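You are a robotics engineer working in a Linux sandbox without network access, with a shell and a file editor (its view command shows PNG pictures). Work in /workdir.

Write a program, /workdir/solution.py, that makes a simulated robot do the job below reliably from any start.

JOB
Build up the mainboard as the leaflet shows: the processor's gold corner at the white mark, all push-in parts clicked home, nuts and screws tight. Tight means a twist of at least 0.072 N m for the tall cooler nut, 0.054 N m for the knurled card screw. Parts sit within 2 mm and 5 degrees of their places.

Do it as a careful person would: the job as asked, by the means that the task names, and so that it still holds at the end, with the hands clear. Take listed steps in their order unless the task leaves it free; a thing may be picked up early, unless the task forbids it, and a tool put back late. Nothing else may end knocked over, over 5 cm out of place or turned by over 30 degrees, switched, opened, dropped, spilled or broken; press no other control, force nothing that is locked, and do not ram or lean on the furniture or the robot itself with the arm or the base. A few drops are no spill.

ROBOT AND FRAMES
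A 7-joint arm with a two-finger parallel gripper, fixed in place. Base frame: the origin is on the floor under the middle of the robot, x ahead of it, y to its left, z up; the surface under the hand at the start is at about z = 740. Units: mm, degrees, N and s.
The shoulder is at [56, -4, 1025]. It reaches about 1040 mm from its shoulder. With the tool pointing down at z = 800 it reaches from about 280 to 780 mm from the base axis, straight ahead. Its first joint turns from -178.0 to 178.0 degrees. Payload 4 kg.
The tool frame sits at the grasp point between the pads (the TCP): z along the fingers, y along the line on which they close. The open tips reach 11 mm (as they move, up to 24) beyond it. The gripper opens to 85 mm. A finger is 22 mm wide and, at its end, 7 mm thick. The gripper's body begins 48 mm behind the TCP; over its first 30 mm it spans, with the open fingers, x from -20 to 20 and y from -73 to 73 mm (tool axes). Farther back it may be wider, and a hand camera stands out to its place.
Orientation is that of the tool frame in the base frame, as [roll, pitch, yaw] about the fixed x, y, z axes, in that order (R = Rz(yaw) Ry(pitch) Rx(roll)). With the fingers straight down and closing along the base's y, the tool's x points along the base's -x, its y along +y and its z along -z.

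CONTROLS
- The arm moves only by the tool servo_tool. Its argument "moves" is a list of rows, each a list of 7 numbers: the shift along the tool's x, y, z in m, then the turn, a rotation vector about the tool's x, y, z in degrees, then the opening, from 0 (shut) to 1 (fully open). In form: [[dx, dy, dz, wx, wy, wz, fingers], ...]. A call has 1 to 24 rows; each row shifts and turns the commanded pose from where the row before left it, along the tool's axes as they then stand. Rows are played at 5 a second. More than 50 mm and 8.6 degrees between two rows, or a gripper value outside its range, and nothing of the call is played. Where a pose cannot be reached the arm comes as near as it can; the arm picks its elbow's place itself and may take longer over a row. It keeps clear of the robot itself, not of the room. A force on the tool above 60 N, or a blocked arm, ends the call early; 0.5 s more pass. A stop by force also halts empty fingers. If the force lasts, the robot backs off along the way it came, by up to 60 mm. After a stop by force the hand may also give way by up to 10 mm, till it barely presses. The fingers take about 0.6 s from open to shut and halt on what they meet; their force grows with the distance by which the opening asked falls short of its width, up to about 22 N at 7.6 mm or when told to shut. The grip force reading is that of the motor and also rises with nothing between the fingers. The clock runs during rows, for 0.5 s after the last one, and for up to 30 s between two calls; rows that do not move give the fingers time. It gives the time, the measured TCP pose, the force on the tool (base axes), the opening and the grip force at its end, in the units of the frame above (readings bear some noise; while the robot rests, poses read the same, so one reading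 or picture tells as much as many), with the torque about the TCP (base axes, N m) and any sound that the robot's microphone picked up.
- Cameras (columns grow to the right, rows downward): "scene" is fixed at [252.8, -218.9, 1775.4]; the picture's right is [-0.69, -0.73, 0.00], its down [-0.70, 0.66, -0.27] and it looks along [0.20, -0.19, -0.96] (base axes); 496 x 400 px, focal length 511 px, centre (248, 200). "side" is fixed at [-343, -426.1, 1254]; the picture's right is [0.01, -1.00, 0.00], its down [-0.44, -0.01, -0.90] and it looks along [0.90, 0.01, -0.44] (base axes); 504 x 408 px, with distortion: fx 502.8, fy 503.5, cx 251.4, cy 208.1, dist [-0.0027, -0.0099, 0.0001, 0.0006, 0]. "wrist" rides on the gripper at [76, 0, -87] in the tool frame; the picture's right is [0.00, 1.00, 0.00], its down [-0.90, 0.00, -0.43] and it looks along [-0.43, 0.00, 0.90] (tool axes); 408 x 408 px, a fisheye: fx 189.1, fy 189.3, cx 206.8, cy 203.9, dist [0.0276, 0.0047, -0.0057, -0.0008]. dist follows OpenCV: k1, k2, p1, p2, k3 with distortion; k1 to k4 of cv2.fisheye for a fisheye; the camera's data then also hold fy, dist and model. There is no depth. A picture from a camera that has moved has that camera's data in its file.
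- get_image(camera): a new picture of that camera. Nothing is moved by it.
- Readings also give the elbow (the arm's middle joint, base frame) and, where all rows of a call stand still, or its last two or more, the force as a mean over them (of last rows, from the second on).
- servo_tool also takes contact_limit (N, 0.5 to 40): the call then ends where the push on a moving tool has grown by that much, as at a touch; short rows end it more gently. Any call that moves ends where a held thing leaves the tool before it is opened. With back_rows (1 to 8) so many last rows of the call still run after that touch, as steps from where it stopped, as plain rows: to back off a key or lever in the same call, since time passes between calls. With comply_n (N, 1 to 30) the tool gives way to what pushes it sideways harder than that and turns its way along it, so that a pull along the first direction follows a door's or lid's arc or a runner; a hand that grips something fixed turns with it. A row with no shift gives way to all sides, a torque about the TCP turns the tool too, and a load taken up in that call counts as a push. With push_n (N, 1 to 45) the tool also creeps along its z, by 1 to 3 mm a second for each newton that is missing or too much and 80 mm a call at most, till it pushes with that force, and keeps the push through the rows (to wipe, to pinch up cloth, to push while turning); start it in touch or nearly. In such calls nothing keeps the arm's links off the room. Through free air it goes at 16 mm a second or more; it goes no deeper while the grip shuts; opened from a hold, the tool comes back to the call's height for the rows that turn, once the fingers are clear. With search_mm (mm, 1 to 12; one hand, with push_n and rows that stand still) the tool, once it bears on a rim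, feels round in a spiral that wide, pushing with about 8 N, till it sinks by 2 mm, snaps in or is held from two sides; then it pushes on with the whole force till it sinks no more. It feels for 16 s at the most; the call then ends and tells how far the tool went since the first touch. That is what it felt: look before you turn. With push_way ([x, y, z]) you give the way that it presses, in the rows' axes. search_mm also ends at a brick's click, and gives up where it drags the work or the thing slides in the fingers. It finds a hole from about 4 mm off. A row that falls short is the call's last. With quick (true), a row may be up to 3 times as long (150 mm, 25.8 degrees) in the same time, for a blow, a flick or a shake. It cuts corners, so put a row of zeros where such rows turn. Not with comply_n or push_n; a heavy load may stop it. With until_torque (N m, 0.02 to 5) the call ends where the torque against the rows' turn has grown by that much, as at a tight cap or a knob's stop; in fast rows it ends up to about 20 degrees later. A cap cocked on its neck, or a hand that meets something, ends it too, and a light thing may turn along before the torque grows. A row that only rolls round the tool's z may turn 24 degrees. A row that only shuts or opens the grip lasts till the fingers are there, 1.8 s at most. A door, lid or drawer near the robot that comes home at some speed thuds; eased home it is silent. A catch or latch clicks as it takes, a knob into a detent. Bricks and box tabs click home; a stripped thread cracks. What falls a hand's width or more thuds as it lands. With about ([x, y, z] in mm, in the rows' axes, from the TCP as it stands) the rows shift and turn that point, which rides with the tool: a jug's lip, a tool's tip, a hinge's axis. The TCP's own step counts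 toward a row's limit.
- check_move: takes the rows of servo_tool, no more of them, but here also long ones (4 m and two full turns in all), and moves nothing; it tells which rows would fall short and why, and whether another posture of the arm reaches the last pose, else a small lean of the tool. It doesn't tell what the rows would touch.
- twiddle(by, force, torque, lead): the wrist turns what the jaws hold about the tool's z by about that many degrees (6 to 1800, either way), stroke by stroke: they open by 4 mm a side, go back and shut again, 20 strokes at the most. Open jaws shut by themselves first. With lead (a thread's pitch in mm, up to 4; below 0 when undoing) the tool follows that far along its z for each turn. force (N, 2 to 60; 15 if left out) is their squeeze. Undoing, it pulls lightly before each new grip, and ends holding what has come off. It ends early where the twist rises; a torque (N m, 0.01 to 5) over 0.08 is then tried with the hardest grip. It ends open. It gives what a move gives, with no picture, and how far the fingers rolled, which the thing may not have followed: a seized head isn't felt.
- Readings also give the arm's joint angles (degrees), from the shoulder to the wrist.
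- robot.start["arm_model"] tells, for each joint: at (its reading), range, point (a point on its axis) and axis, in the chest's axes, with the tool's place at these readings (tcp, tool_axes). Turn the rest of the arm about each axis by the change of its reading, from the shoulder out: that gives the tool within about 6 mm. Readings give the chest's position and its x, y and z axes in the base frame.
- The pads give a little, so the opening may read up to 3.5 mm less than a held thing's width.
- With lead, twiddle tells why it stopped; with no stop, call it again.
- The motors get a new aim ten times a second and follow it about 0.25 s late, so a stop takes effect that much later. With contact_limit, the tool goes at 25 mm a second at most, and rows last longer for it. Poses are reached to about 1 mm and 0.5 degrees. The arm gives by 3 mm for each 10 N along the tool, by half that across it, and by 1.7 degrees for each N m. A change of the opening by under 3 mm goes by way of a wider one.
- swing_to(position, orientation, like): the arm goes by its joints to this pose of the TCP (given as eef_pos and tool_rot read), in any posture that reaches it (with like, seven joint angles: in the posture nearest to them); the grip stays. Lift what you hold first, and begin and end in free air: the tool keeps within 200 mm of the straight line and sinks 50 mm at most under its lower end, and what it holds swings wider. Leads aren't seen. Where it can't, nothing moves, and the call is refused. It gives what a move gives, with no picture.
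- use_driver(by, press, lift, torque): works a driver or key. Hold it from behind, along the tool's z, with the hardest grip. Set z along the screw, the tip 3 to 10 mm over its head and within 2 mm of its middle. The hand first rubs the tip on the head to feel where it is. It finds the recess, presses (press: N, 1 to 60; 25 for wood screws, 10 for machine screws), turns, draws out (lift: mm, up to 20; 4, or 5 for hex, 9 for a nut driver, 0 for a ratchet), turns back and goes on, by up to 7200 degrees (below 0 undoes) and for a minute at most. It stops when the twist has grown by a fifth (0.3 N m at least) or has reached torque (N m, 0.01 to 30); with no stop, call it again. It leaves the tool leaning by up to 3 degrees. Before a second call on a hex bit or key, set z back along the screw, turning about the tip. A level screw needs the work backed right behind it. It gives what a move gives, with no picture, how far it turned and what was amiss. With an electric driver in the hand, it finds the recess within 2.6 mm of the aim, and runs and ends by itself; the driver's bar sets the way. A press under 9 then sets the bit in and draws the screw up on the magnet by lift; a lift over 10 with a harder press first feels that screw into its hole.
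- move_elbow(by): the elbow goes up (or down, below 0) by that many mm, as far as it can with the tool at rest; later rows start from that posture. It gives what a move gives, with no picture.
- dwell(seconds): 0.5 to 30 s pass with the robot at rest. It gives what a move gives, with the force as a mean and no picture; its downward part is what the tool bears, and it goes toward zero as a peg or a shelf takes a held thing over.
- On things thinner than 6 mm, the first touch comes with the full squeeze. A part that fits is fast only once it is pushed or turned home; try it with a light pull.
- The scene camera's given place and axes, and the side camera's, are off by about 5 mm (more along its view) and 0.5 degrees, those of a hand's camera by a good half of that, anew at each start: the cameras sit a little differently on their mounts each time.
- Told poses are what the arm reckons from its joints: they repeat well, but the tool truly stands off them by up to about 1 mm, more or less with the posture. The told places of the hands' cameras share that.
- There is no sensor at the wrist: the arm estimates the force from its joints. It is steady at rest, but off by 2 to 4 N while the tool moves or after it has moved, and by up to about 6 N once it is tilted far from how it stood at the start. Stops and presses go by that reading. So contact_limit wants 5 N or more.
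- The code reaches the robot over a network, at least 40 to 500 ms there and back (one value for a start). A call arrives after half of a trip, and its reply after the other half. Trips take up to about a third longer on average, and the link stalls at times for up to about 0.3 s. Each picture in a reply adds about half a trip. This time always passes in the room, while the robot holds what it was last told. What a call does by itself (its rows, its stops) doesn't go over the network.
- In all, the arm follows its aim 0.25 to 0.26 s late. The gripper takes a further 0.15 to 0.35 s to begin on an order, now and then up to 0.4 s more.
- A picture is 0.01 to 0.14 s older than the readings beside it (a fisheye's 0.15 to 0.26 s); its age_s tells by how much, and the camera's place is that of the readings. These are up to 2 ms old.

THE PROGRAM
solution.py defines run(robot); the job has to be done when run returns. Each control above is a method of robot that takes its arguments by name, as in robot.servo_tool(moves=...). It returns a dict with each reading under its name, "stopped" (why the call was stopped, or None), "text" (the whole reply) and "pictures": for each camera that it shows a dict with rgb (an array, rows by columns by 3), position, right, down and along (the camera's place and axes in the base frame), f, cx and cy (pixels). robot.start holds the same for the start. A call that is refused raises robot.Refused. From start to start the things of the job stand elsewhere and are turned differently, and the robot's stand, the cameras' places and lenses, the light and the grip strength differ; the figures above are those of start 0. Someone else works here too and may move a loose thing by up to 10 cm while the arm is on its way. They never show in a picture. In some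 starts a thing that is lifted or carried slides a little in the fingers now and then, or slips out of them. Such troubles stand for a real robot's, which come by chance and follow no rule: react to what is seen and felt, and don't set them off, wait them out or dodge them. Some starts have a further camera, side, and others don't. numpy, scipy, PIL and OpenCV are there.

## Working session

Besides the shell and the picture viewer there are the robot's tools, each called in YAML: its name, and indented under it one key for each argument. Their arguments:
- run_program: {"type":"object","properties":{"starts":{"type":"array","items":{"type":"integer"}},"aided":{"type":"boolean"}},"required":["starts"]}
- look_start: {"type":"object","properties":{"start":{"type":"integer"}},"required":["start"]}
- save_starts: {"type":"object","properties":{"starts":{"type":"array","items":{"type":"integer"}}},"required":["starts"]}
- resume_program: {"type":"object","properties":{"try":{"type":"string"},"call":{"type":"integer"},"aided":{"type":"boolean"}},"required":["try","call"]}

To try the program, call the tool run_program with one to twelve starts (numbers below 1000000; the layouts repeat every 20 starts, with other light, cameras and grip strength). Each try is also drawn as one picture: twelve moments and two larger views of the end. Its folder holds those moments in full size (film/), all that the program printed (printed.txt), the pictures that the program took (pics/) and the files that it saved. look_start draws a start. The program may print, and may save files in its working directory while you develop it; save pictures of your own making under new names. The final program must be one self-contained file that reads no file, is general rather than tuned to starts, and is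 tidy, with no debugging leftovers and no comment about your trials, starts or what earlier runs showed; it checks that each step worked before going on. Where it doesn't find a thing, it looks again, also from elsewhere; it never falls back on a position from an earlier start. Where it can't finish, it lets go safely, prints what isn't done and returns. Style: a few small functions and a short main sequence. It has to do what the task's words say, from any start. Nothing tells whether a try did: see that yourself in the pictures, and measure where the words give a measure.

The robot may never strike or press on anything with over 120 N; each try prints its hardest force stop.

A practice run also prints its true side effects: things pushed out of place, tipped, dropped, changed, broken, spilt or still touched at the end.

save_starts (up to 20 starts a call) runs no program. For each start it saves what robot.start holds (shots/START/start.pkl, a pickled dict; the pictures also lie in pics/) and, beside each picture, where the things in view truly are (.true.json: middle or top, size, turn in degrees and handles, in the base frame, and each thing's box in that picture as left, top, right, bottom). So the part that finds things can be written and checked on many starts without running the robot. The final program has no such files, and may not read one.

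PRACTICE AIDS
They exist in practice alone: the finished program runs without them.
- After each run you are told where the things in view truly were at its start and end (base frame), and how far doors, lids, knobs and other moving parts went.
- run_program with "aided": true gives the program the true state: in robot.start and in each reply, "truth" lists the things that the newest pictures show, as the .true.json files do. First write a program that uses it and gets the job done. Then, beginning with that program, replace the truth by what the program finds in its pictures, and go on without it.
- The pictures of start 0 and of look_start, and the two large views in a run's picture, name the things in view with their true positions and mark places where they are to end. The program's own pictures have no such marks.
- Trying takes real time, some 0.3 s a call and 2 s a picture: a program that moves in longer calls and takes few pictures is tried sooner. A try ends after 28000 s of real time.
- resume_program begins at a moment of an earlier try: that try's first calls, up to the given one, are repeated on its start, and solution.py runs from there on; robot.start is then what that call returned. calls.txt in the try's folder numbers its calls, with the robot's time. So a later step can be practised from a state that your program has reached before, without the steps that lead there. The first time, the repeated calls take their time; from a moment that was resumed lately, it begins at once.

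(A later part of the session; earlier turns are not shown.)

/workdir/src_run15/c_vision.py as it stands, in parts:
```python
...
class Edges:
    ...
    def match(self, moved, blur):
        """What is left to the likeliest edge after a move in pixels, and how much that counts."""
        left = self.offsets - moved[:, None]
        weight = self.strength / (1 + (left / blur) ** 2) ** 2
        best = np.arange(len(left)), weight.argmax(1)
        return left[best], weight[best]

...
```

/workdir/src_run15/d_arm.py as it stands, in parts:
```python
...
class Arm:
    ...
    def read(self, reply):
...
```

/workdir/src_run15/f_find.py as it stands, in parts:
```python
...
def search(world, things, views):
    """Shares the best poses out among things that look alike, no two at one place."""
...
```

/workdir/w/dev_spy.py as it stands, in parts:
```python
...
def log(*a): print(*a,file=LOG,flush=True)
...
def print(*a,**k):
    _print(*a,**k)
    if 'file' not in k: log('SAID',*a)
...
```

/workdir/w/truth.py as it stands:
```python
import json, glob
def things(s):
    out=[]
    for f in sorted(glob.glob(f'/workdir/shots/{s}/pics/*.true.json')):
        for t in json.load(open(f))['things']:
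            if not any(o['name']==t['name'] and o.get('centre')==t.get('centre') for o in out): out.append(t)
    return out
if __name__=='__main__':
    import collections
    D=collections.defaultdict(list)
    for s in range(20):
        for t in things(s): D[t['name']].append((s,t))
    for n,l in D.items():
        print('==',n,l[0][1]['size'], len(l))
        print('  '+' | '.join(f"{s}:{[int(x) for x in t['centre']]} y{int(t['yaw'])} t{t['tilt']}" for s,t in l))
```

```bash
cd /workdir; cat w/fake.py; cat w/rv.py; cat w/lib.py; tail -n 30 runs/015_start97/log.txt | head -5; grep -h "stock; cpu" runs/015_start*/log.txt | cut -c1-60; grep -h "^cpu" runs/015_start*/log.txt
```

```text
"""kinematic stand-in for dry runs: python3 fake.py LAYOUT [slip=name,name] [dev files]"""
import sys,os,glob,pickle,time
os.makedirs('/tmp/fk%s'%sys.argv[1],exist_ok=True); os.chdir('/tmp/fk%s'%sys.argv[1]); sys.path.insert(0,'/workdir/w')
from pl import *
import lib
class Refused(Exception): pass
class Robot:
    Refused=Refused
    def __init__(s,n,slips=(),moves=()):
        s.T=mkworld(n); s.start=dict(Fake(n).start); s.pic=s.start['pictures']['wrist']; s.arm=s.T.arm; s.tcp=s.arm.tcp; s.q=np.array(s.start['joint angles']); s.w=85.; s.held=None; s.t=0; s.slips=list(slips); s.moves=list(moves); s.r=np.random.default_rng(n); s.dist=0
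        s.cam=inv(s.tcp)@View(s.pic,None,s.T.lens,np.eye(4),(1,1,1)).told; s.turned=0; s.hits=set()
        for p in s.T.parts: bed_down(s.T,p)
        s.T.leaflet.shape=Shape(box('white', -210, 210, 0, 2, 0, 300), box('white', -214, 214, 2, 130, -4, 300), step=6)
    def reply(s,stopped=None,text='',**k):
        return dict({'stopped':stopped,'text':text,'clock':s.t,'eef_pos':s.tcp[:3,3].tolist(),'tool_rot':Rotation.from_matrix(s.tcp[:3,:3]).as_euler('xyz',degrees=True).tolist(),'ft_force':[0,0,0],'torque':[0,0,0],'grip_width':s.w,'joint angles':s.q.tolist()},**k)
    def seat(s,p):
        for x,y,z,yaw in p.kind.seats:
            S=s.T.board.pose@P(x,y,z,yaw); d=(p.pose-S)[:3,3]
            if norm(d[:2])<4 and p.pose[2,2]>.99 and d[2]<p.kind.depths[0]+4: return S,d
        return None,None
    def check(s):
        p=s.held and s.held[0]; O=Obstacles(s.T.others(p))
        for t in [Thing('hand',hand(round(s.w)),s.tcp)]+([p] if p and s.seat(p)[0] is None else []):
            g=O.gaps(t,enough=0)
            if g.min()<-1 and (t.name,O.owner[g.argmin()].name) not in s.hits and not(t.name=='hand' and s.w<1):
                s.hits.add((t.name,O.owner[g.argmin()].name)); print(f'   !! t{s.t:.0f} {t.name} in {O.owner[g.argmin()].name}{g.argmin()-list(O.owner).index(O.owner[g.argmin()])} by {-g.min():.1f} tcp',carry(inv(s.T.board.pose),s.tcp[:3,3]))
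    def put(s,tool):
        q=s.arm.posture(tool)[0]
        if q is None:
            wr=norm(tool[:3,3]-WRIST*tool[:3,2]-s.arm.shoulder)
            if wr>734: print('   !! out of reach',wr); return False
        else: s.q=q
        if s.held: s.dist+=norm((tool-s.tcp)[:2,3]); s.held[0].pose=tool@s.held[1]
        s.tcp=tool; return True
    def drop(s,p,rad=40):
        for k in range(200):
            f=spin(Z,s.r.uniform(0,360))@resting(p.shape,p.kind.stances[s.r.integers(max(1,len(p.kind.stances)-('card' in p.name)))],s.T.level)
            f[:2,3]+=p.centre()[:2]+s.r.normal(0,rad+k,2)-carry(f,p.shape.centre)[:2]; c=carry(inv(s.T.board.pose),carry(f,p.shape.centre))
            if Obstacles(s.T.others(p,s.T.table)).room(p.at(f))>3 and c[0]>-380 and c[1]>-200 and c[1]<200 and c[0]<400: break
        p.pose=f; print(f'   ** {p.name} now at',c,f[2,:3])
    def slip(s):
        if s.held and s.held[0].name in s.slips and s.dist>60:
            p=s.held[0]; s.slips.remove(p.name); s.drop(p); s.held=None; s.w=0; return True
    def fingers(s,want):
        if s.held:
            if want>s.w+1: 
                p=s.held[0]; s.held=None; S,d=s.seat(p)
                if S is not None: print(f'   t{s.t:.0f} {p.name} released at',s.T.board.pose[:3,:3].T@d,'tilt %.1f'%np.degrees(np.arccos(min(1,p.pose[2,2]))),'yaw %.1f'%((yaw_of(inv(S)@p.pose)+p.kind.repeat/2)%p.kind.repeat-p.kind.repeat/2)); p.pose=S@spin(Z,yaw_of(inv(S)@p.pose))
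                else:
                    h=carry(p.pose,p.shape.hull)[:,2].min()-s.T.level; print(f'   t{s.t:.0f} {p.name} put down {h:.1f} over the table',p.pose[2,:3])
                    if h<8: p.pose=pose(-h*Z)@p.pose
            else: return
        if want<s.w:
            for p in s.T.parts:
                L=carry(inv(s.tcp)@p.pose,np.vstack([p.shape.skin()[0],p.shape.rims()[:,:3]])); e=tip(min(s.w,20+want))
                for _ in range(2):
                    m=(abs(L[:,0])<11)&(L[:,2]<e)&(L[:,2]>e-37)&(abs(L[:,1])<s.w/2)
                    if m.any(): e=tip(np.ptp(L[m,1]))
                if m.sum()>1 and np.ptp(L[m,1])>want:
                    s.w=np.ptp(L[m,1]); s.held=p,pose(-Y*(L[m,1].max()+L[m,1].min())/2)@inv(s.tcp)@p.pose; s.dist=0; s.turned=0; s.snapped=False; return
        s.w=want
    def servo_tool(s,moves,contact_limit=None,push_n=None,**k):
        assert 1<=len(moves)<=24; s.t+=.7; text=''
        if s.moves and not s.held and s.t>150:
            p=next(p for p in s.T.parts if p.name==s.moves[0])
            if norm((p.centre()-s.tcp[:3,3])[:2])<150: s.moves.pop(0); s.drop(p)
        for r in moves:
            assert norm(r[:3])<=.05 and (norm(r[3:6])<=8.6 or norm(r[:5])==0 and abs(r[5])<=24) and 0<=r[6]<=1 and all(type(a) in(int,float) for a in r),r
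            s.t+=.2; s.fingers(r[6]*85); end=s.tcp@pose(np.array(r[:3])*1000,r[3:6])
            for tool in between(s.tcp,end,int(norm(r[:3])*1000/(.5 if contact_limit else 15))+2)[1:]:
                down=tool[2,3]<s.tcp[2,3]-.01
                if not s.put(tool): return s.reply()
                if s.slip(): return s.reply('the held thing left the tool')
                if contact_limit and down:
                    if s.held:
                        p=s.held[0]; S,d=s.seat(p)
                        if S is not None and d[2]<0: return s.reply('force','heard: snap' if 0<p.kind.click<20 else '')
                        if S is None and carry(p.pose,p.shape.hull)[:,2].min()<s.T.level-.3: return s.reply('force')
                    elif s.w<1 and Obstacles(s.T.parts).room(Thing('',hand(0),s.tcp))<0: return s.reply('force')
                if not contact_limit: s.check()
            s.check()
        if push_n and push_n>25: text='heard: snap'
        return s.reply(text=text)
    def swing_to(s,position,orientation,like):
        T=pose(position); T[:3,:3]=Rotation.from_euler('xyz',orientation,degrees=True).as_matrix(); s.t+=abs(s.q-like).max()/20+1
        for q in np.linspace(s.q,like,30):
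            s.put(s.arm.tool_at(q)); s.check()
            if s.slip(): return s.reply('the held thing left the tool')
        s.put(T); return s.reply()
    def dwell(s,seconds): s.t+=seconds+.3; return s.reply()
    def twiddle(s,by,**k):
        s.t+=58; s.turned+=by; w=s.w
        for a in range(-120,121,20):
            T=s.tcp; s.tcp=T@spin(Z,a); s.check(); s.tcp=T
        s.fingers(w+8 if s.held else w); return s.reply('the twist rose' if s.turned>2000 else None,**{'fingers rolled':by})
    def get_image(s,camera):
        C=s.tcp@s.cam; p=dict(s.pic,position=C[:3,3],right=C[:3,0],down=C[:3,1],along=C[:3,2]); H=Thing('hand',hand(round(s.w)),s.tcp)
        v=View(p,H,s.T.lens,s.T.mount,(1,1,1)); dep,paint=v.render(s.T.others()); col=np.array([c[1] for c in PAINTS.values()],np.float32)[paint]
        pts=np.zeros((len(dep),3)); pts[s.T.lens.free]=s.T.lens.rays@v.pose[:3,:3].T; pts=(pts*dep[:,None]).reshape(408,408,3)
        nrm=unit(np.cross(np.gradient(pts,axis=0),np.gradient(pts,axis=1))).reshape(-1,3); col*=(.72+.33*abs(nrm@unit(np.array([.2,.3,1]))))[:,None]; col[dep==0]=30
        col[(paint==1)&(dep>600)]=(150,148,140)
        col=col.reshape(408,408,3); pad=Thing('',PADS,s.tcp)
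        im=cv2.GaussianBlur(col,(0,0),.7)+s.r.normal(0,2,col.shape); p['rgb']=im.clip(0,255).astype(np.uint8); s.t+=.4
        return {'pictures':{'wrist':p}}
if __name__=='__main__':
    opt=dict(a.split('=') for a in sys.argv[2:] if '=' in a); f=lambda k:[x.replace('_',' ') for x in opt.get(k,'').split(',') if x]
    R=Robot(int(sys.argv[1]),f('slip'),f('move'))
    for a in sys.argv[2:]:
        if a.endswith('.py'): exec(compile(open('/workdir/w/'+a).read(),a,'exec'),lib.__dict__)
    t0=time.time(); lib.run(R); print('sim %.0f s, real %.0f s'%(R.t,time.time()-t0))
from lib import *
def tcp_of(r):
    T=pose(r['eef_pos']); T[:3,:3]=Rotation.from_euler('xyz',r['tool_rot'],degrees=True).as_matrix(); return T
class Rec:
    def __init__(s,run):
        s.dir=glob.glob(f'/workdir/runs/*{run}')[-1]; s.d=load(s.dir+'/rec.pkl'); s.E=s.d['events']
        class F: start=s.d['start']
        s.w=w=World(F); w.mount,w.gain=s.d['mount'],s.d['gain']; lo,hi=s.d['table']; w.table.shape=Shape(('wood',False,lo[0],hi[0]),step=20); s.V={}
    def view(s,i):
        if i not in s.V:
            p,r,_=s.d['shots'][i]; p=dict(p,rgb=cv2.imdecode(p['rgb'],1))
            s.V[i]=View(p,Thing('hand',hand(round(r['grip_width'])),tcp_of(r)),s.w.lens,s.w.mount,s.w.gain)
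        return s.V[i]
    def at(s,e):
        w=s.w
        for t,(n,p,st) in zip(w.things,e['things']): t.pose,t.state=p,st
        w.level=w.board.pose[2,3]
        c=[t for t in w.things if t.name==e['name'] and t.pose is not None]; t=min(c,key=lambda t:norm((t.pose-e['pose'])[:3,3])); t.pose=e['pose']
        return w,t,[s.view(i) for i in e['shots']]
    def pick(s,tag=None,name=None): return [e for e in s.E if tag in(None,e['tag']) and (name is None or e['name']==name)]
    def show(s,e,px=300,size=None,dots=True):
        w,t,V=s.at(e)
        return [label(draw(v,[t]*dots,t.centre(),size or 2.2*t.shape.radius+25,px,w.others(t)),f"{e['tag']} {i}") for v,i in zip(V,e['shots'])]
import glob,pickle,sys,time
for _f in sorted(glob.glob('/workdir/src/[a-y]_*.py')): exec(compile(open(_f).read(),_f,'exec'))
from cam import save
from mos import tile
from truth import things as truth_things
np.set_printoptions(precision=2,suppress=True,linewidth=170)
def load(f): return pickle.load(open(f,'rb'))
def mkview(p):
    t,R=p['tcp']; T=pose(t); T[:3,:3]=R
    return View(p,Thing('hand',hand(round(p['grip'])),T),Lens(p),np.eye(4),(1,1.09,1.23))
def draw(view,things,centre,w,px=400,others=(),hand=True):
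    centre=np.asarray(centre,float)
    d=unit(centre-view.eye); up=-view.pose[:3,1]; ex=unit(np.cross(d,up)); ey=np.cross(ex,d)
    u,v=np.meshgrid((np.arange(px)+.5)/px*w-w/2,w/2-(np.arange(px)+.5)/px*w)
    im=sample(view.image,view.project(centre+u[...,None]*ex+v[...,None]*ey))
    im=(255*(im/255).clip(0,1)**.75).astype(np.uint8)
    for t in things:
        e=find_edges(view,t,[o for o in [*things,*others] if o is not t],1.5)
        r=e.points-view.eye; r=r*(norm(centre-view.eye)/(r@d))[:,None]+view.eye-centre
        wt=e.match(np.zeros(len(r)),.7)[1] if len(r) else []
        for q,k in zip(r,wt):
            cv2.circle(im,(int((q@ex/w+.5)*px),int((.5-q@ey/w)*px)),1,(0,255,0) if k>.3 else (255,0,255),-1)
    return im
def over(view,things,scale=1):
    im=cv2.resize((255*(view.image/255).clip(0,1)**.75).astype(np.uint8)[:320],None,fx=scale,fy=scale,interpolation=cv2.INTER_CUBIC)
    for t in things:
        e=find_edges(view,t,[o for o in things if o is not t],1.5)
        wt=e.match(np.zeros(len(e.points)),.7)[1] if len(e.points) else []
        for q,k in zip(((view.project(e.points)+.5)*scale).astype(int),wt):
            if q[1]<len(im): im[q[1],q[0]]=(0,255,0) if k>.3 else (255,0,255)
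    return im
def label(im,t): cv2.putText(im,str(t),(3,14),0,.5,(255,255,0)); return im
def near(V,Xp,n=4):
    o=[(norm(Xp-v.eye),i) for i,v in enumerate(V) if norm(v.project(np.array(Xp,float))-[206,204])<175 and (v.project(np.array(Xp,float))[1]<220 or abs(v.project(np.array(Xp,float))[0]-200)<45 and v.project(np.array(Xp,float))[1]<290)]
    return [V[i] for _,i in sorted(o)[:n]]
def fitdims(thing,views,others,sig=3,reaches=(5,3,2,1.5),show=True,hand=True):
    """frees every solid's bounds; pose stays"""
    sh=thing.shape; names=list(PAINTS); M=len(sh.low); lo,hi=sh.low.copy(),sh.high.copy(); drift=np.zeros(6*M)
    for reach in reaches:
        s=Shape(*[(names[p],r,l,h) for p,r,l,h in zip(sh.paint,sh.rod,lo,hi)],step=sh.step); t=Thing('',s,thing.pose)
        E=[find_edges(v,t,[*others]+[v.hand]*hand,reach) for v in views]; SL=[]
        for e in E:
            f=((carry(inv(t.pose),e.points)-s.low[e.solid])/(2*s.half[e.solid])); g=e.slope@t.pose[:3,:3]
            J=np.zeros((len(f),M,6)); J[np.arange(len(f)),e.solid]=np.c_[g*(1-f),g*f]; SL.append(J.reshape(len(f),6*M))
        K=np.eye(6*M)/sig**2
        for m in range(M):
            if s.half[m,2]<.2:
                a=np.zeros(6*M);a[6*m+2]=1;a[6*m+5]=-1;K+=np.outer(a,a)*1e4
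            if s.rod[m]:
                a=np.zeros(6*M);a[6*m+np.array([0,3,1,4])]=[-1,1,1,-1];K+=np.outer(a,a)*1e4
        c,w=solve(E,SL,K,drift,reach); drift+=c; c=c.reshape(M,6); lo+=c[:,:3]; hi+=c[:,3:]; hi=np.maximum(hi,lo+.05)
    A=np.vstack(SL); sd=np.sqrt(np.diag(inv(A.T*w@A/.49+K))).reshape(M,6)
    if show:
        print(thing.name,'q',w.mean().round(2))
        for m in range(M):
            f=lambda v,k:('%.1f'%v)+('?' if sd[m,k]>.3 else '')
            print(' ',m,names[sh.paint[m]],'rod' if sh.rod[m] else '', ' | '.join(f(lo[m,k],k)+' '+f(hi[m,k],k+3) for k in range(3)))
    return Thing(thing.name,Shape(*[(names[p],r,l,h) for p,r,l,h in zip(sh.paint,sh.rod,lo,hi)],step=sh.step),thing.pose)
def P(x,y,z,yaw): return pose((x,y,z),(0,0,yaw))
class Fake:
    def __init__(s,n): s.start=load(f'/workdir/shots/{n}/start.pkl')
   #22 picture 6
   #23 t41 servo_tool 7  [-309.1   10.9  176.3] F [ 0.2 -0.6 -1. ] Tz 0.03 w 85.2 j3 -19 
   #24 t42 dwell 0  [-310.2   10.9  176.2] F [ 0.9  0.6 -0.5] Tz 0.01 w 85.2 j3 -19 
   #25 picture 7
   #26 t45 servo_tool 7  [-109.3    9.6  176.2] F [ 1.6  0.7 -2.1] Tz -0.12 w 85.2 j3 -22 
stock; cpu 90 [('tray', 535), ('rack', 89), ('stan', 135), (
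stock; cpu 118 [('tray', 535), ('rack', 89), ('stan', 135), 
stock; cpu 185 [('tray', 535), ('rack', 89), ('stan', 135), 
stock; cpu 225 [('tray', 535), ('rack', 89), ('stan', 135), 
stock; cpu 255 [('tray', 535), ('rack', 89), ('stan', 135), 
stock; cpu 298 [('tray', 535), ('rack', 89), ('stan', 135), 
stock; cpu 329 [('tray', 535), ('rack', 89), ('stan', 135), 
stock; cpu 357 [('tray', 535), ('rack', 89), ('stan', 135), 
stock; cpu 73 [('tray', 490), ('rack', 103), ('stan', 211), 
stock; cpu 76 [('tray', 564), ('rack', 82), ('stan', 193), (
stock; cpu 71 [('tray', 526), ('rack', 63), ('stan', 247), (
stock; cpu 80 [('tray', 472), ('rack', 61), ('stan', 364), (
stock; cpu 91 [('tray', 178), ('rack', 44), ('stan', 164), (
stock; cpu 120 [('tray', 178), ('rack', 44), ('stan', 164), 
stock; cpu 101 [('tray', 330), ('rack', 65), ('stan', 298), 
stock; cpu 132 [('tray', 330), ('rack', 65), ('stan', 298), 
cpu 357.328795995
cpu 141.200991329
cpu 128.090708628
cpu 164.804028495
cpu 215.741461694
cpu 174.855799501
```

```bash
cd /workdir; cat w/ed.py; grep -n "\.image\b" src/*.py w/*.py | cut -c1-140; grep -n "\.rgb\b" src/*.py | cut -c1-160
```

```text
def sub(f,a,b):
    f='/workdir/src/'+f if '/' not in f else f
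    s=open(f).read(); assert s.count(a)==1,(f,a,s.count(a)); open(f,'w').write(s.replace(a,b))
def cut(f,a,b,new):
    f='/workdir/src/'+f if '/' not in f else f
    s=open(f).read(); i=s.index(a); j=s.index(b,i) if b else len(s); open(f,'w').write(s[:i]+new+s[j:])
src/c_vision.py:72:        self.eye, self.layers, self.scene, self.image = self.pose[:3, 3], {}, None, self.rgb * np.float32(gain)
src/c_vision.py:73:        self.image[self.rgb.min(2) > 235] = 240
src/c_vision.py:74:        self.code = colour_code(self.image).ravel()
src/c_vision.py:266:        colours = sum(sample(view.image, lines + s * along[:, None]) for s in (-1, 0, 1)) / 3
src/f_find.py:67:            grey = sample(view.image, view.project(rings)).mean(2)
src/f_find.py:182:    grey = sample(view.image, view.project(top)).sum(2)
w/f4.py:8:        wh,d,p=v.layer(t); C.append(v.image.reshape(-1,3)[wh])
w/lib.py:15:    im=sample(view.image,view.project(centre+u[...,None]*ex+v[...,None]*ey))
w/lib.py:25:    im=cv2.resize((255*(view.image/255).clip(0,1)**.75).astype(np.uint8)[:320],None,fx=scale,fy=scale,interpolation=cv2.INTER_CU
w/m3.py:6:    im=sample(v.image,v.project(carry(F,np.stack([u+c[0],t+c[1],0*u+c[2]],-1))))
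w/m7.py:3:    w=View(v.lens); w.image=v.image
w/p1.py:14:            c=v.image.reshape(-1,3)[ok&(lab.ravel()==l)]
w/s7.py:8:            grey=sample(view.image,view.project(carry(frame,rings))).mean(2); out.append(grey[:2].max()-np.median(grey[2]))
w/sv.py:19:        wt=dep*c**60; A=A+sample(view.image,px)*wt[...,None]; W=W+wt
src/c_vision.py:64:        self.rgb, self.hand, self.lens, self.told = picture['rgb'], hand, lens, pose(picture['position'])
src/c_vision.py:72:        self.eye, self.layers, self.scene, self.image = self.pose[:3, 3], {}, None, self.rgb * np.float32(gain)
src/c_vision.py:73:        self.image[self.rgb.min(2) > 235] = 240
src/c_vision.py:119:        square, near = paint.reshape(self.rgb.shape[:2]).astype(np.uint8), np.ones((3, 3), np.uint8)
src/c_vision.py:129:    wood = np.vstack([view.rgb.reshape(-1, 3)[view.render(things)[1] == list(PAINTS).index('wood')] for view in views])
src/e_world.py:111:        world.gain = guess_gain(view.rgb)
```

```bash
cd /workdir; for s in 81 90 98 99; do echo "=== $s"; awk '/^stock/{f=1} f' runs/015_start$s/log.txt | awk '/PLAN beeper/{exit} {print}' | grep -v "dwell\|picture\|swing_to" | cut -c1-210 | head -42; done
```

```text
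=== 81
stock; cpu 90 [('tray', 535), ('rack', 89), ('stan', 135), ('beep', 51), ('regu', 148), ('chip', 310), ('proc', 171), ('nut', 68), ('nut', 73), ('fan', 214), ('netw', 132), ('grap', 104), ('scre', 152), ('scre'
PLAN processor [324.1 -31.7  23.4] up [0.0, -0.0, 1.0] -> seat cost 0.0+0.8+2.9 w30.0 z [0.0, -0.0, -1.0] out 0 [] cpu 0
   #145 t376 servo_tool 20  [324.3 -31.  112.1] F [ 0.9  1.6 -2.5] Tz -0.03 w 42.5 j3 15 
confirm processor True q0.45 moved [ 0.   0.3 -0.1] [-0.  0.  0.]
   #148 t380 servo_tool 1  [324.1 -31.8  80.9] F [ 0.5  0.1 -0.9] Tz 0.01 w 42.5 j3 15 
   #150 t382 servo_tool 1  [324.2 -31.7  81.2] F [ 0.3  0.5 -0.1] Tz 0.0 w 42.5 j3 15 
   #151 t384 servo_tool 1 {'contact_limit': 9} [324.2 -31.8  45.7] F [-0.7  0.2  1.3] Tz 0.16 w 42.5 j3 15 
   #153 t387 servo_tool 1  [323.6 -31.2  46.1] F [-0.3 -0.7  0.1] Tz 0.13 w 42.5 j3 15 
   #154 t389 servo_tool 3  [324.  -30.3  49.2] F [ 0.8 -0.8  4.6] Tz -0.03 w 0.0 j3 15 
   #155 t391 servo_tool 3  [324.  -31.1  46.5] F [0.9 0.7 0.3] Tz -0.02 w 42.2 j3 15 
   #156 t393 servo_tool 1  [323.7 -30.9  82.1] F [-1.6  0.1 -0.3] Tz -0.01 w 42.2 j3 15 
SAID the hand missed the processor; looking again
   #158 t396 servo_tool 3  [323.5 -30.3 172.6] F [ 0.  -0.4 -1. ] Tz 0.02 w 42.2 j3 16 
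TROUBLE processor
   #159 t399 servo_tool 9  [305.6 -13.5 161.2] F [-0.6  1.4 -0.3] Tz 0.02 w 85.3 j3 16 
   #162 t405 servo_tool 14  [300.3 -58.4 161.3] F [ 0.4 -0.3 -1.9] Tz -0.02 w 85.3 j3 9 
   #165 t411 servo_tool 14  [343.3 -48.3 161.2] F [-0.8  0.8 -2.2] Tz 0.13 w 85.3 j3 -1 
   #168 t416 servo_tool 1  [343.3 -48.3 161. ] F [-0.4  0.7 -1.3] Tz 0.13 w 85.3 j3 -0 
   #171 t427 servo_tool 1  [295.8 -22.5 114.1] F [-0.8  0.4  0. ] Tz 0.03 w 85.3 j3 2 
   #174 t430 servo_tool 1  [295.8 -22.5 114.1] F [-1.   0.4 -0.1] Tz 0.01 w 85.3 j3 2 
   #177 t439 servo_tool 1  [342.8 -62.9 114.7] F [-0.7 -0.5 -1.8] Tz 0.01 w 85.3 j3 2 
   #180 t454 servo_tool 18  [-21.9  -9.3 160.5] F [ 0.1 -0.4 -0.8] Tz 0.02 w 85.3 j3 7 
   #183 t462 servo_tool 24  [ 21.8 -10.7 161.5] F [-1.  -1.  -0.2] Tz 0.05 w 85.3 j3 -21 
   #184 t464 servo_tool 1  [ 21.7 -10.7 160.9] F [-1.3 -2.   0.1] Tz 0.04 w 85.3 j3 -21 
   #187 t469 servo_tool 14  [ 309.8 -207.3  192.6] F [-0.1 -0.8 -0.6] Tz -0.03 w 85.3 j3 -8 
   #190 t474 servo_tool 7  [ 110.3 -205.4  192.8] F [-1.1  0.1 -0.6] Tz 0.11 w 85.3 j3 -10 
   #193 t479 servo_tool 7  [-110.  -206.5  192.5] F [-0.5  0.2 -0.1] Tz 0.0 w 85.3 j3 -20 
   #196 t483 servo_tool 7  [-310.1 -206.5  193. ] F [-0.1 -1.3 -0.2] Tz 0.04 w 85.3 j3 -29 
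   #199 t486 servo_tool 1  [-309.9 -206.2  193.1] F [ 0.2 -0.6  0. ] Tz 0.04 w 85.3 j3 -29 
   #201 t490 servo_tool 1  [-309.9   11.9  176.7] F [-1.7  0.5  1.6] Tz -0.04 w 85.3 j3 1 
   #204 t495 servo_tool 7  [-109.7   11.4  176.4] F [0.7 0.9 1.1] Tz -0.12 w 85.3 j3 -1 
   #207 t499 servo_tool 7  [110.5  10.8 177.9] F [0.8 0.4 0.1] Tz -0.04 w 85.3 j3 -1 
   #210 t504 servo_tool 7  [310.6  12.6 176.1] F [0.2 0.4 0.3] Tz -0.01 w 85.3 j3 -3 
   #213 t510 servo_tool 14  [12.7 49.8 95.3] F [ 0.5 -1.5 -1.1] Tz 0.16 w 85.3 j3 12 
   #216 t514 servo_tool 5  [-106.5   50.6   95. ] F [-1.6 -1.  -1.5] Tz 0.04 w 85.3 j3 11 
   #219 t522 servo_tool 24  [-14.8 -50.2  93.5] F [-0.6 -0.7 -0.1] Tz -0.02 w 85.3 j3 -14 
   #220 t523 servo_tool 1  [-14.7 -50.3  93.2] F [-0.3 -1.3  0.4] Tz -0.02 w 85.3 j3 -14 
   #223 t527 servo_tool 5  [107.3 -50.   95. ] F [-1.1  1.4 -0.8] Tz 0.07 w 85.3 j3 -12 
   #226 t537 servo_tool 1  [106.9 -50.2  95. ] F [-1.2 -0.5 -0.8] Tz 0.06 w 85.3 j3 -12 
   #229 t547 servo_tool 1  [296.6 -22.5 115.2] F [ 0.9  1.3 -0.9] Tz -0.12 w 85.3 j3 2 
   #232 t550 servo_tool 1  [296.6 -22.5 115.2] F [ 1.3  1.1 -1.2] Tz -0.09 w 85.3 j3 2 
   #235 t560 servo_tool 1  [343.  -63.  114.8] F [-0.8 -0.2 -2.1] Tz 0.09 w 85.3 j3 2 
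=== 90
stock; cpu 76 [('tray', 564), ('rack', 82), ('stan', 193), ('beep', 64), ('regu', 149), ('chip', 331), ('proc', 178), ('nut', 130), ('nut', 88), ('fan', 207), ('netw', 155), ('grap', 72), ('scre', 273), ('scre'
PLAN processor [337.1 -13.8  23.4] up [-0.0, -0.0, 1.0] -> seat cost 0.0+0.8+2.9 w30.0 z [-0.0, -0.0, -1.0] out 0 [] cpu 0
   #133 t307 servo_tool 13  [337.5 -15.1 111.8] F [-0.1 -0.4 -0.4] Tz -0.05 w 42.5 j3 -13 
confirm processor True q0.31 moved [ 0.  -0.  -0.1] [-0. -0.  0.]
   #136 t310 servo_tool 1  [337.  -14.   81.5] F [-0.9  0.9 -1.9] Tz 0.08 w 42.5 j3 -13 
   #138 t313 servo_tool 1 {'contact_limit': 9} [337.1 -14.   46.2] F [0.4 1.2 0.7] Tz 0.01 w 42.5 j3 -12 
   #140 t316 servo_tool 3  [336.9 -13.8  46.9] F [0.4 1.8 0.4] Tz 0.09 w 31.0 j3 -12 
   #141 t318 servo_tool 1 {'contact_limit': 15} [337.1 -13.7  72.5] F [ 1.   3.4 -3.2] Tz -0.05 w 31.0 j3 -12 
   #142 t320 servo_tool 9  [51.4 26.9 63.7] F [ 0.  -0.9 -0.2] Tz 0.08 w 31.0 j3 -12 
held processor slide 0.2 q0.30 [-0.1  0.1 -0.1] [ 0.  -0.5 -0.1]
   #145 t324 servo_tool 1 {'contact_limit': 8} [52.1 27.6 47.1] F [0.2 0.6 0.7] Tz 0.05 w 31.0 j3 -11 
INSTALL processor seat tool at [51.8 27.9 42.4] z [0.0, 0.0, -1.0]
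   #147 t326 servo_tool 1 {'contact_limit': 6} [51.8 28.1 42.7] F [-0.1  1.1  1. ] Tz -0.01 w 31.0 j3 -11 stopped in row 1: contact
entered True
   #149 t329 servo_tool 3  [51.7 28.1 42.7] F [-0.3  1.1  0.1] Tz -0.09 w 42.5 j3 -11 
   #150 t330 servo_tool 1  [51.6 28.2 77.8] F [ 1.   1.3 -1.3] Tz -0.01 w 42.5 j3 -12 
   #151 t334 servo_tool 13  [ 21.2  22.8 111. ] F [-0.4  0.6 -1.7] Tz -0.01 w 42.5 j3 -6 
   #154 t340 servo_tool 21  [ 81.6  16.6 111.2] F [ 1.7  0.1 -0.7] Tz -0.14 w 42.5 j3 -19 
sits processor False
SAID the processor did not go home; looking again
   #158 t345 servo_tool 2  [ 81.6  16.7 175.3] F [ 1.9 -0.6  1.6] Tz -0.16 w 42.5 j3 -20 
TROUBLE processor
   #159 t351 servo_tool 23  [ 25.7  30.5 161. ] F [ 0.4 -0.4 -1. ] Tz -0.01 w 85.3 j3 2 
   #162 t356 servo_tool 14  [ 50.    2.7 161.1] F [ 3.3 -0.3  0.3] Tz 0.02 w 85.3 j3 -12 
   #165 t361 servo_tool 14  [ 77.5  26.1 160.5] F [-1.9 -0.1  0.4] Tz 0.05 w 85.3 j3 -27 
   #168 t366 servo_tool 1  [ 77.4  26.2 160.6] F [-1.9 -0.5  0.5] Tz -0.1 w 85.3 j3 -27 
   #171 t373 servo_tool 1  [ 21.5  22.5 111.1] F [ 0.5  3.  -0.9] Tz -0.01 w 85.3 j3 -0 
   #174 t380 servo_tool 21  [ 81.6  17.  111.5] F [0.3 0.1 0.1] Tz -0.02 w 85.3 j3 -14 
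found processor [52.5 28.4 18.7] [0.02, -0.03, 1.0] mark 144
PLAN processor [52.5 28.4 18.7] up [0.02, -0.03, 1.0] -> seat cost 0.0+4.0+2.9 w30.0 z [0.02, -0.03, -1.0] out 0 [] cpu 0
   #177 t389 servo_tool 12  [ 52.7  29.8 107.5] F [ 0.   0.1 -1.9] Tz 0.16 w 42.1 j3 -8 
confirm processor True q0.30 moved [-0.1  0.   0.1] [ 0.  -0.1  0.1]
   #180 t392 servo_tool 1  [51.6 31.3 77.5] F [-0.8  1.4  0.4] Tz 0.02 w 42.1 j3 -8 
   #182 t394 servo_tool 1  [51.2 29.7 77.1] F [ 0.3  0.9 -0.6] Tz 0.05 w 42.1 j3 -8 
   #183 t396 servo_tool 1 {'contact_limit': 9} [51.2 28.6 41.8] F [0.8 0.5 1.7] Tz 0.09 w 42.1 j3 -8 
   #185 t398 servo_tool 1  [52.2 29.3 42.1] F [0.6 1.7 1.7] Tz 0.05 w 42.1 j3 -8 
   #186 t400 servo_tool 3  [50.4 31.1 45.1] F [1.9 2.9 6. ] Tz -0.04 w 0.0 j3 -8 
   #187 t402 servo_tool 3  [50.6 31.  45.3] F [0.2 1.3 0.2] Tz -0.02 w 42.1 j3 -8 
   #188 t403 servo_tool 1  [51.8 30.8 77.9] F [ 0.9 -0.1  0.1] Tz 0.08 w 42.1 j3 -9 
SAID the hand missed the processor; looking again
   #190 t406 servo_tool 3  [ 51.7  31.  173.1] F [ 0.5  0.6 -1. ] Tz 0.01 w 42.1 j3 -10 
TROUBLE processor
=== 98
stock; cpu 91 [('tray', 178), ('rack', 44), ('stan', 164), ('beep', 85), ('regu', 18), ('chip', 310), ('proc', 116), ('nut', 49), ('nut', 45), ('fan', 143), ('netw', 74), ('grap', 70), ('scre', 186), ('scre', 1
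PLAN processor [300.1 -35.5  24.2] up [-0.0, 0.0, 1.0] -> seat cost 0.0+0.8+2.9 w30.0 z [-0.0, 0.0, -1.0] out 0 [] cpu 0
   #136 t344 servo_tool 21  [301.  -35.3 113.1] F [-0.1  0.5  1.5] Tz -0.01 w 42.5 j3 16 
confirm processor True q0.37 moved [ 0.   0.5 -0.1] [ 0.1  0.2 -0. ]
   #139 t347 servo_tool 1  [299.6 -34.7  83.7] F [-0.1  0.1  2.2] Tz -0.01 w 42.5 j3 16 
   #141 t350 servo_tool 1  [299.6 -35.   82.4] F [-0.1 -0.8  2.5] Tz -0.04 w 42.5 j3 16 
   #142 t352 servo_tool 1 {'contact_limit': 9} [300.6 -35.1  47.9] F [-0.5  0.4  2.5] Tz 0.05 w 42.5 j3 16 
   #144 t354 servo_tool 1  [300.  -34.7  47.5] F [-0.6  0.   2.2] Tz 0.05 w 42.5 j3 15 
   #145 t357 servo_tool 3  [300.2 -33.8  49.6] F [ 0.4 -0.3  6. ] Tz 0.13 w 0.0 j3 15 
   #146 t359 servo_tool 3  [300.2 -33.9  49.8] F [-0.7 -0.4  1.1] Tz 0.11 w 42.0 j3 15 
   #147 t360 servo_tool 1  [300.  -34.3  82.6] F [-0.2  0.2  0.1] Tz -0.02 w 42.0 j3 16 
SAID the hand missed the processor; looking again
   #149 t363 servo_tool 3  [299.8 -34.8 172.4] F [-0.3 -0.4  1.4] Tz 0.07 w 42.0 j3 18 
TROUBLE processor
   #150 t366 servo_tool 8  [281.2 -18.1 161. ] F [-0.5  0.2  3.7] Tz 0.01 w 85.2 j3 19 
   #153 t371 servo_tool 14  [282.4 -54.1 160. ] F [0.5 0.6 2.7] Tz 0.02 w 85.2 j3 8 
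   #156 t376 servo_tool 14  [318.9 -51.9 161.6] F [ 0.9  0.4 -0.7] Tz -0.09 w 85.2 j3 -4 
   #159 t381 servo_tool 1  [318.8 -51.8 161.4] F [ 0.3  0.3 -0.7] Tz -0.04 w 85.2 j3 -4 
   #162 t391 servo_tool 1  [271.5 -23.2 115.5] F [-1.2  0.1  4.3] Tz -0.02 w 85.2 j3 1 
   #165 t393 servo_tool 1  [271.5 -23.2 115.5] F [-1.   0.1  4.1] Tz -0.01 w 85.2 j3 1 
   #168 t402 servo_tool 1  [317.6 -65.  115.5] F [ 0.4  1.4 -2.6] Tz 0.08 w 85.2 j3 0 
   #171 t416 servo_tool 18  [-22.3  -9.6 160.3] F [-0.9  0.5  3.5] Tz -0.05 w 85.2 j3 12 
   #174 t419 servo_tool 1  [-22.3  -9.6 160.3] F [-0.3  0.5  3.4] Tz -0.01 w 85.2 j3 12 
   #177 t429 servo_tool 1  [ 22.8 -10.1 160.6] F [ 0.   0.6 -3. ] Tz 0.07 w 85.2 j3 -1 
   #180 t434 servo_tool 14  [ 309.6 -206.7  192.5] F [0.8 0.5 0.6] Tz -0.07 w 85.2 j3 17 
   #183 t438 servo_tool 7  [ 109.5 -205.7  192.7] F [-1.6 -0.3  1.6] Tz -0.04 w 85.2 j3 14 
   #186 t442 servo_tool 7  [-110.7 -205.9  192.9] F [-1.1 -0.1  1.3] Tz -0.01 w 85.2 j3 -2 
   #189 t446 servo_tool 7  [-311.1 -205.5  193.1] F [-1.4 -0.3  0.5] Tz 0.06 w 85.2 j3 -16 
   #192 t450 servo_tool 7  [-308.6   11.3  176.9] F [ 0.1 -0.3  1.2] Tz 0.15 w 85.2 j3 -10 
   #195 t454 servo_tool 7  [-110.8   12.4  177.3] F [0.2 0.8 1.7] Tz 0.0 w 85.2 j3 -11 
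   #198 t458 servo_tool 7  [110.8  11.4 176.2] F [ 0.7 -0.5  1.3] Tz 0.09 w 85.2 j3 -13 
   #201 t462 servo_tool 7  [310.9  11.8 177.6] F [-0.3 -0.6  1.5] Tz 0.0 w 85.2 j3 -14 
   #204 t468 servo_tool 14  [13.7 51.1 93.7] F [-0.4  0.2  3.5] Tz -0.09 w 85.2 j3 2 
   #207 t471 servo_tool 5  [-106.7   49.9   95. ] F [-1.1  0.2  3. ] Tz -0.2 w 85.2 j3 1 
   #210 t474 servo_tool 1  [-106.5   50.    95. ] F [-1.3  0.   2.8] Tz -0.15 w 85.2 j3 1 
   #213 t484 servo_tool 1  [-13.9 -50.3  94.6] F [ 0.4 -0.7 -0.9] Tz -0.18 w 85.2 j3 0 
   #216 t487 servo_tool 5  [107.1 -49.1  94.5] F [ 0.5  0.3 -0.8] Tz 0.05 w 85.2 j3 1 
   #219 t496 servo_tool 1  [106.7 -49.1  94.6] F [ 0.8  0.1 -1. ] Tz 0.05 w 85.2 j3 1 
   #222 t505 servo_tool 1  [271.5 -23.  115.3] F [-0.3  1.3  3.9] Tz -0.07 w 85.2 j3 2 
   #225 t508 servo_tool 1  [271.5 -23.  115.2] F [-0.6  1.5  3.8] Tz -0.08 w 85.2 j3 2 
   #228 t517 servo_tool 1  [317.8 -64.9 115. ] F [ 0.5  0.7 -0.9] Tz 0.04 w 85.2 j3 1 
stock; cpu 120 [('tray', 178), ('rack', 44), ('stan', 164), ('proc', 18), ('beep', 85), ('regu', 18), ('chip', 310), ('proc', 116), ('nut', 49), ('nut', 45), ('fan', 143), ('netw', 74), ('grap', 70), ('scre', 1
=== 99
stock; cpu 101 [('tray', 330), ('rack', 65), ('stan', 298), ('beep', 98), ('regu', 57), ('chip', 98), ('proc', 98), ('nut', 39), ('nut', 26), ('fan', 124), ('netw', 1), ('grap', 154), ('scre', 173), ('scre', 17
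PLAN processor [346.2 -53.5  23.7] up [0.0, 0.01, 1.0] -> seat cost 0.0+0.8+14.9 w30.0 z [0.0, 0.01, -1.0] out 0 ['network card'] cpu 0
PLAN network card [28.8 33.4 47. ] up [-0.09, 0.01, 1.0] -> [ 455.5 -211.3    4.3] cost 0.0+0.3+0.6 w1.6 z [-0.08, -0.04, -1.0] out 0 [] cpu 2
   #151 t383 servo_tool 19  [ 20.9  20.3 154.9] F [0.  1.1 0.5] Tz -0.16 w 13.6 j3 -4 
confirm network card False q0.05 moved [0. 0. 0.] [-0. -0.  0.]
SAID the network card is not where it was; looking again
   #155 t387 servo_tool 1  [ 21.2  19.1 174.7] F [-0.4  0.3  0.5] Tz -0.1 w 13.6 j3 -4 
TROUBLE network card
   #156 t390 servo_tool 7  [  3.2  31.9 160.3] F [0.  1.4 1.9] Tz -0.13 w 84.8 j3 -4 
   #159 t396 servo_tool 14  [ 30.3   8.1 160.6] F [1.8 1.  0.7] Tz -0.26 w 84.8 j3 -17 
   #162 t401 servo_tool 14  [ 54.4  34.7 161.3] F [-0.8 -0.6 -1.3] Tz -0.12 w 84.8 j3 -29 
   #165 t407 servo_tool 1  [ 54.3  34.7 161.2] F [-0.6  0.2 -1.1] Tz -0.16 w 84.8 j3 -29 
   #168 t415 servo_tool 1  [ 22.6   6.1 135.5] F [-0.1  0.5  3.9] Tz -0.14 w 84.8 j3 0 
   #171 t422 servo_tool 21  [ 64.2   7.7 135.8] F [ 1.7 -0.5 -1. ] Tz -0.25 w 84.8 j3 -9 
found network card [43.5 12.4 26.8] [0.05, 1.0, 0.04] mark 94
PLAN network card [43.5 12.4 26.8] up [0.05, 1.0, 0.04] -> [ 457.5 -211.3    8.1] cost 1.0+0.3+0.3 w16.1 z [0.06, 0.0, -1.0] out 0 [] cpu 4
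   #174 t436 servo_tool 18  [ 55.7  26.4 113.9] F [-0.3  0.5 -0.2] Tz -0.16 w 28.4 j3 9 
confirm network card True q0.34 moved [-0.  -0.1  0.1] [-0.   0.  -0.1]
   #177 t439 servo_tool 1  [55.5 26.6 83.7] F [ 0.3  1.1 -0.7] Tz -0.27 w 28.4 j3 10 
   #179 t443 servo_tool 1 {'contact_limit': 9} [56.9 26.1 48.6] F [ 0.2 -0.1  0.1] Tz -0.11 w 28.4 j3 8 
   #181 t445 servo_tool 1  [57.7 27.2 49.1] F [ 0.5  0.5 -0.3] Tz -0.18 w 28.4 j3 8 
   #182 t447 servo_tool 3  [57.6 27.1 49. ] F [0.3 0.5 0.2] Tz -0.12 w 16.0 j3 8 
   #183 t449 servo_tool 1 {'contact_limit': 15} [57.6 27.1 74.6] F [0.6 1.  0.3] Tz -0.22 w 16.0 j3 8 
   #184 t452 servo_tool 13  [ 479.3 -211.7   53.6] F [ 0.4  1.3 -0.6] Tz -0.12 w 16.0 j3 16 
held network card slide 1.4 q0.32 [-0.3 -0.3 -0.8] [ 0.2  0.8 -0.5]
   #187 t456 servo_tool 1 {'contact_limit': 8} [ 478.6 -211.6   36. ] F [0.2 0.9 0.7] Tz -0.23 w 16.0 j3 16 
   #189 t458 servo_tool 1 {'contact_limit': 6} [ 478.7 -212.5   29.2] F [ 0.6 -0.3 -0.2] Tz -0.19 w 16.0 j3 16 
   #190 t460 servo_tool 3  [ 479.1 -212.1   29.7] F [ 0.2  0.1 -0.1] Tz -0.18 w 28.1 j3 16 
   #191 t461 servo_tool 1  [ 478.  -212.4   65.1] F [ 0.4  0.4 -0.3] Tz -0.15 w 28.1 j3 17 
   #192 t464 servo_tool 9  [ 439.6 -198.8  117.7] F [0.2 0.1 1.8] Tz -0.21 w 28.1 j3 12 
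   #195 t470 servo_tool 21  [ 465.6 -231.5  117.5] F [0.6 1.  0.7] Tz -0.16 w 28.1 j3 -2 
confirm network card True q0.37 moved [ 0.2  1.4 -1.6] [ 0.4 -0.1 -0.1]
PLAN processor [346.2 -53.5  23.7] up [0.0, 0.01, 1.0] -> seat cost 0.0+0.8+2.9 w30.0 z [0.0, 0.01, -1.0] out 0 [] cpu 0
   #198 t477 servo_tool 17  [346.7 -53.3 112.4] F [-0.7  0.7  1.3] Tz -0.05 w 42.0 j3 16 
confirm processor True q0.37 moved [0.1 0.1 0.1] [ 0.1  0.1 -0. ]
   #201 t480 servo_tool 1  [346.1 -53.8  81.4] F [-0.3  0.9  0. ] Tz -0.1 w 42.0 j3 15 
   #203 t483 servo_tool 1 {'contact_limit': 9} [346.2 -53.   47.1] F [0.  0.3 0.6] Tz -0.1 w 42.0 j3 13 
   #205 t486 servo_tool 1  [347.  -53.6  47.3] F [0.3 0.  0.1] Tz -0.05 w 42.0 j3 14 
   #206 t488 servo_tool 3  [346.9 -52.8  49.7] F [0.3 0.1 3.7] Tz -0.17 w 0.0 j3 14 
   #207 t490 servo_tool 3  [345.9 -53.7  46.9] F [-0.2  0.6 -1. ] Tz -0.06 w 42.0 j3 14 
   #208 t491 servo_tool 1  [346.  -53.2  82.1] F [ 0.2 -0.3  0.2] Tz -0.14 w 42.0 j3 14 
SAID the hand missed the processor; looking again
```

```bash
cd /workdir; cat > w/gr.py <<'E'
import sys,re,glob
name=sys.argv[1]
for f in sorted(glob.glob('/workdir/runs/%s*/log.txt'%sys.argv[2])):
    L=open(f).read().split('\n'); cur=None; prev=None
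    for i,l in enumerate(L):
        if l.startswith('PLAN'): cur=l
        m=re.match(r'\s+#(\d+) t(\d+) (\w+) (\d+) (\{.*\})? ?\[(.*?)\] F \[(.*?)\] Tz \S+ w (\S+)',l)
        if not m: continue
        p=[float(x) for x in m[6].split()]; F=[float(x) for x in m[7].split()]; w=float(m[8])
        if cur and re.match('PLAN '+name+r' \[',cur) and prev and m[3]=='servo_tool' and m[4]=='3' and w<prev[2]-2 and abs(p[2]-prev[0][2])<8:
            c=[float(x) for x in re.search(r'\[(.*?)\]',cur)[1].split()]
            print(f.split('/')[-2],'#'+m[1],'part',c,re.search(r' w\S+ z \[.*?\]',cur)[0],'z %.1f>%.1f'%(prev[0][2],p[2]),'dxy %.1f %.1f'%(p[0]-c[0],p[1]-c[1]),'Fz %.1f>%.1f'%(prev[1][2],F[2]),'w',prev[2],'>',w)
        prev=p,F,w
E
python3 w/gr.py processor 01
```

```text
012_start42 #156 part [319.9, -29.7, 22.6]  w30.0 z [0.01, -0.0, -1.0] z 45.9>45.8 dxy -0.5 0.0 Fz -1.5>-1.8 w 42.4 > 30.8
012_start45 #72 part [299.8, -35.0, 23.2]  w30.0 z [0.0, -0.0, -1.0] z 45.9>46.9 dxy 0.5 -0.1 Fz 0.4>0.8 w 42.4 > 30.7
012_start47 #73 part [299.9, -34.9, 22.9]  w30.0 z [0.0, -0.0, -1.0] z 46.3>46.7 dxy 0.4 0.0 Fz 0.8>0.5 w 41.9 > 30.7
012_start47 #136 part [56.9, 25.5, 20.3]  w30.0 z [0.11, -0.01, -0.99] z 44.0>47.0 dxy -4.0 1.6 Fz 0.8>6.1 w 42.5 > 0.0
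012_start47 #197 part [58.5, 23.8, 20.3]  w30.0 z [0.09, -0.05, -0.99] z 44.0>47.1 dxy -4.0 3.4 Fz 0.7>5.5 w 41.9 > 0.0
012_start47 #256 part [60.7, 28.1, 20.8]  w30.0 z [0.11, -0.02, -0.99] z 44.6>47.7 dxy -4.9 2.3 Fz 1.2>6.1 w 42.5 > 0.0
012_start47 #317 part [70.0, 55.0, 21.2]  w30.0 z [0.01, -0.05, -1.0] z 44.4>44.8 dxy 0.0 1.7 Fz 1.0>1.3 w 42.5 > 31.3
012_start53 #65 part [328.4, -43.0, 23.1]  w30.0 z [0.0, -0.0, -1.0] z 46.3>46.4 dxy -2.2 0.4 Fz 1.9>1.7 w 42.3 > 30.7
015_start81 #154 part [324.1, -31.7, 23.4]  w30.0 z [0.0, -0.0, -1.0] z 46.1>49.2 dxy -0.1 1.4 Fz 0.1>4.6 w 42.5 > 0.0
015_start81 #247 part [324.8, -36.4, 22.7]  w30.0 z [0.01, -0.01, -1.0] z 46.2>46.4 dxy -0.9 0.2 Fz 0.9>2.0 w 42.2 > 31.3
015_start82 #165 part [320.5, -30.0, 23.2]  w30.0 z [0.0, -0.0, -1.0] z 46.1>46.9 dxy -0.4 -0.7 Fz 0.9>1.4 w 42.3 > 30.8
015_start90 #140 part [337.1, -13.8, 23.4]  w30.0 z [-0.0, -0.0, -1.0] z 46.8>46.9 dxy -0.2 0.0 Fz 0.8>0.4 w 42.5 > 31.0
015_start90 #186 part [52.5, 28.4, 18.7]  w30.0 z [0.02, -0.03, -1.0] z 42.1>45.1 dxy -2.1 2.7 Fz 1.7>6.0 w 42.1 > 0.0
015_start90 #214 part [51.5, 28.5, 19.0]  w30.0 z [-0.01, -0.03, -1.0] z 42.1>44.8 dxy 0.3 3.6 Fz 0.1>4.9 w 42.1 > 0.0
015_start90 #242 part [51.7, 28.5, 19.3]  w30.0 z [0.02, -0.03, -1.0] z 41.4>44.9 dxy -2.6 2.3 Fz 2.1>7.4 w 42.5 > 0.0
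015_start90 #273 part [51.7, 28.5, 19.2]  w30.0 z [0.01, -0.03, -1.0] z 40.8>44.8 dxy -0.6 2.9 Fz 2.5>5.9 w 42.5 > 0.0
015_start92 #223 part [337.6, -30.7, 23.3]  w30.0 z [-0.0, 0.0, -1.0] z 46.7>46.8 dxy 0.0 -0.4 Fz 0.4>2.7 w 42.0 > 30.8
015_start95 #170 part [335.5, -64.1, 23.5]  w30.0 z [0.0, -0.0, -1.0] z 46.7>47.0 dxy 0.0 -0.1 Fz -0.1>0.1 w 42.1 > 30.8
015_start98 #145 part [300.1, -35.5, 24.2]  w30.0 z [-0.0, 0.0, -1.0] z 47.5>49.6 dxy 0.1 1.7 Fz 2.2>6.0 w 42.5 > 0.0
015_start98 #238 part [300.2, -38.1, 22.9]  w30.0 z [-0.0, -0.01, -1.0] z 45.3>46.8 dxy 0.1 0.7 Fz 1.8>3.1 w 42.5 > 30.7
015_start99 #206 part [346.2, -53.5, 23.7]  w30.0 z [0.0, 0.01, -1.0] z 47.3>49.7 dxy 0.7 0.7 Fz 0.1>3.7 w 42.0 > 0.0
015_start99 #286 part [344.7, -69.5, 22.3]  w30.0 z [0.03, 0.33, -0.95] z 43.3>44.0 dxy -0.6 -7.4 Fz 0.4>2.4 w 42.0 > 31.3
015_start99 #347 part [200.1, 43.0, 2.6]  w30.0 z [-0.01, 0.0, -1.0] z 25.2>26.2 dxy 0.9 0.4 Fz 0.8>1.9 w 42.8 > 31.3
015_start99 #389 part [52.4, 27.8, 19.4]  w30.0 z [0.01, -0.03, -1.0] z 42.6>45.2 dxy -1.5 1.2 Fz 0.0>3.8 w 42.3 > 0.0
015_start99 #417 part [51.7, 27.9, 19.4]  w30.0 z [-0.01, -0.02, -1.0] z 41.8>45.3 dxy 0.6 2.5 Fz 1.7>5.6 w 42.3 > 0.0
015_start99 #447 part [51.9, 28.5, 19.3]  w30.0 z [0.01, -0.03, -1.0] z 42.0>45.2 dxy 2.3 3.2 Fz 4.9>7.5 w 42.3 > 0.0
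015_start99 #475 part [51.8, 28.2, 19.0]  w30.0 z [-0.02, -0.04, -1.0] z 40.6>45.1 dxy -0.2 4.4 Fz 2.7>8.6 w 42.3 > 0.0
015_start99 #505 part [51.7, 28.3, 19.4]  w30.0 z [-0.02, -0.03, -1.0] z 42.1>45.1 dxy 0.9 4.3 Fz 2.8>7.7 w 41.7 > 0.0
015_start99 #535 part [52.1, 28.2, 19.1]  w30.0 z [-0.01, -0.05, -1.0] z 41.9>45.0 dxy 0.2 2.6 Fz 5.8>9.2 w 42.3 > 0.0
```

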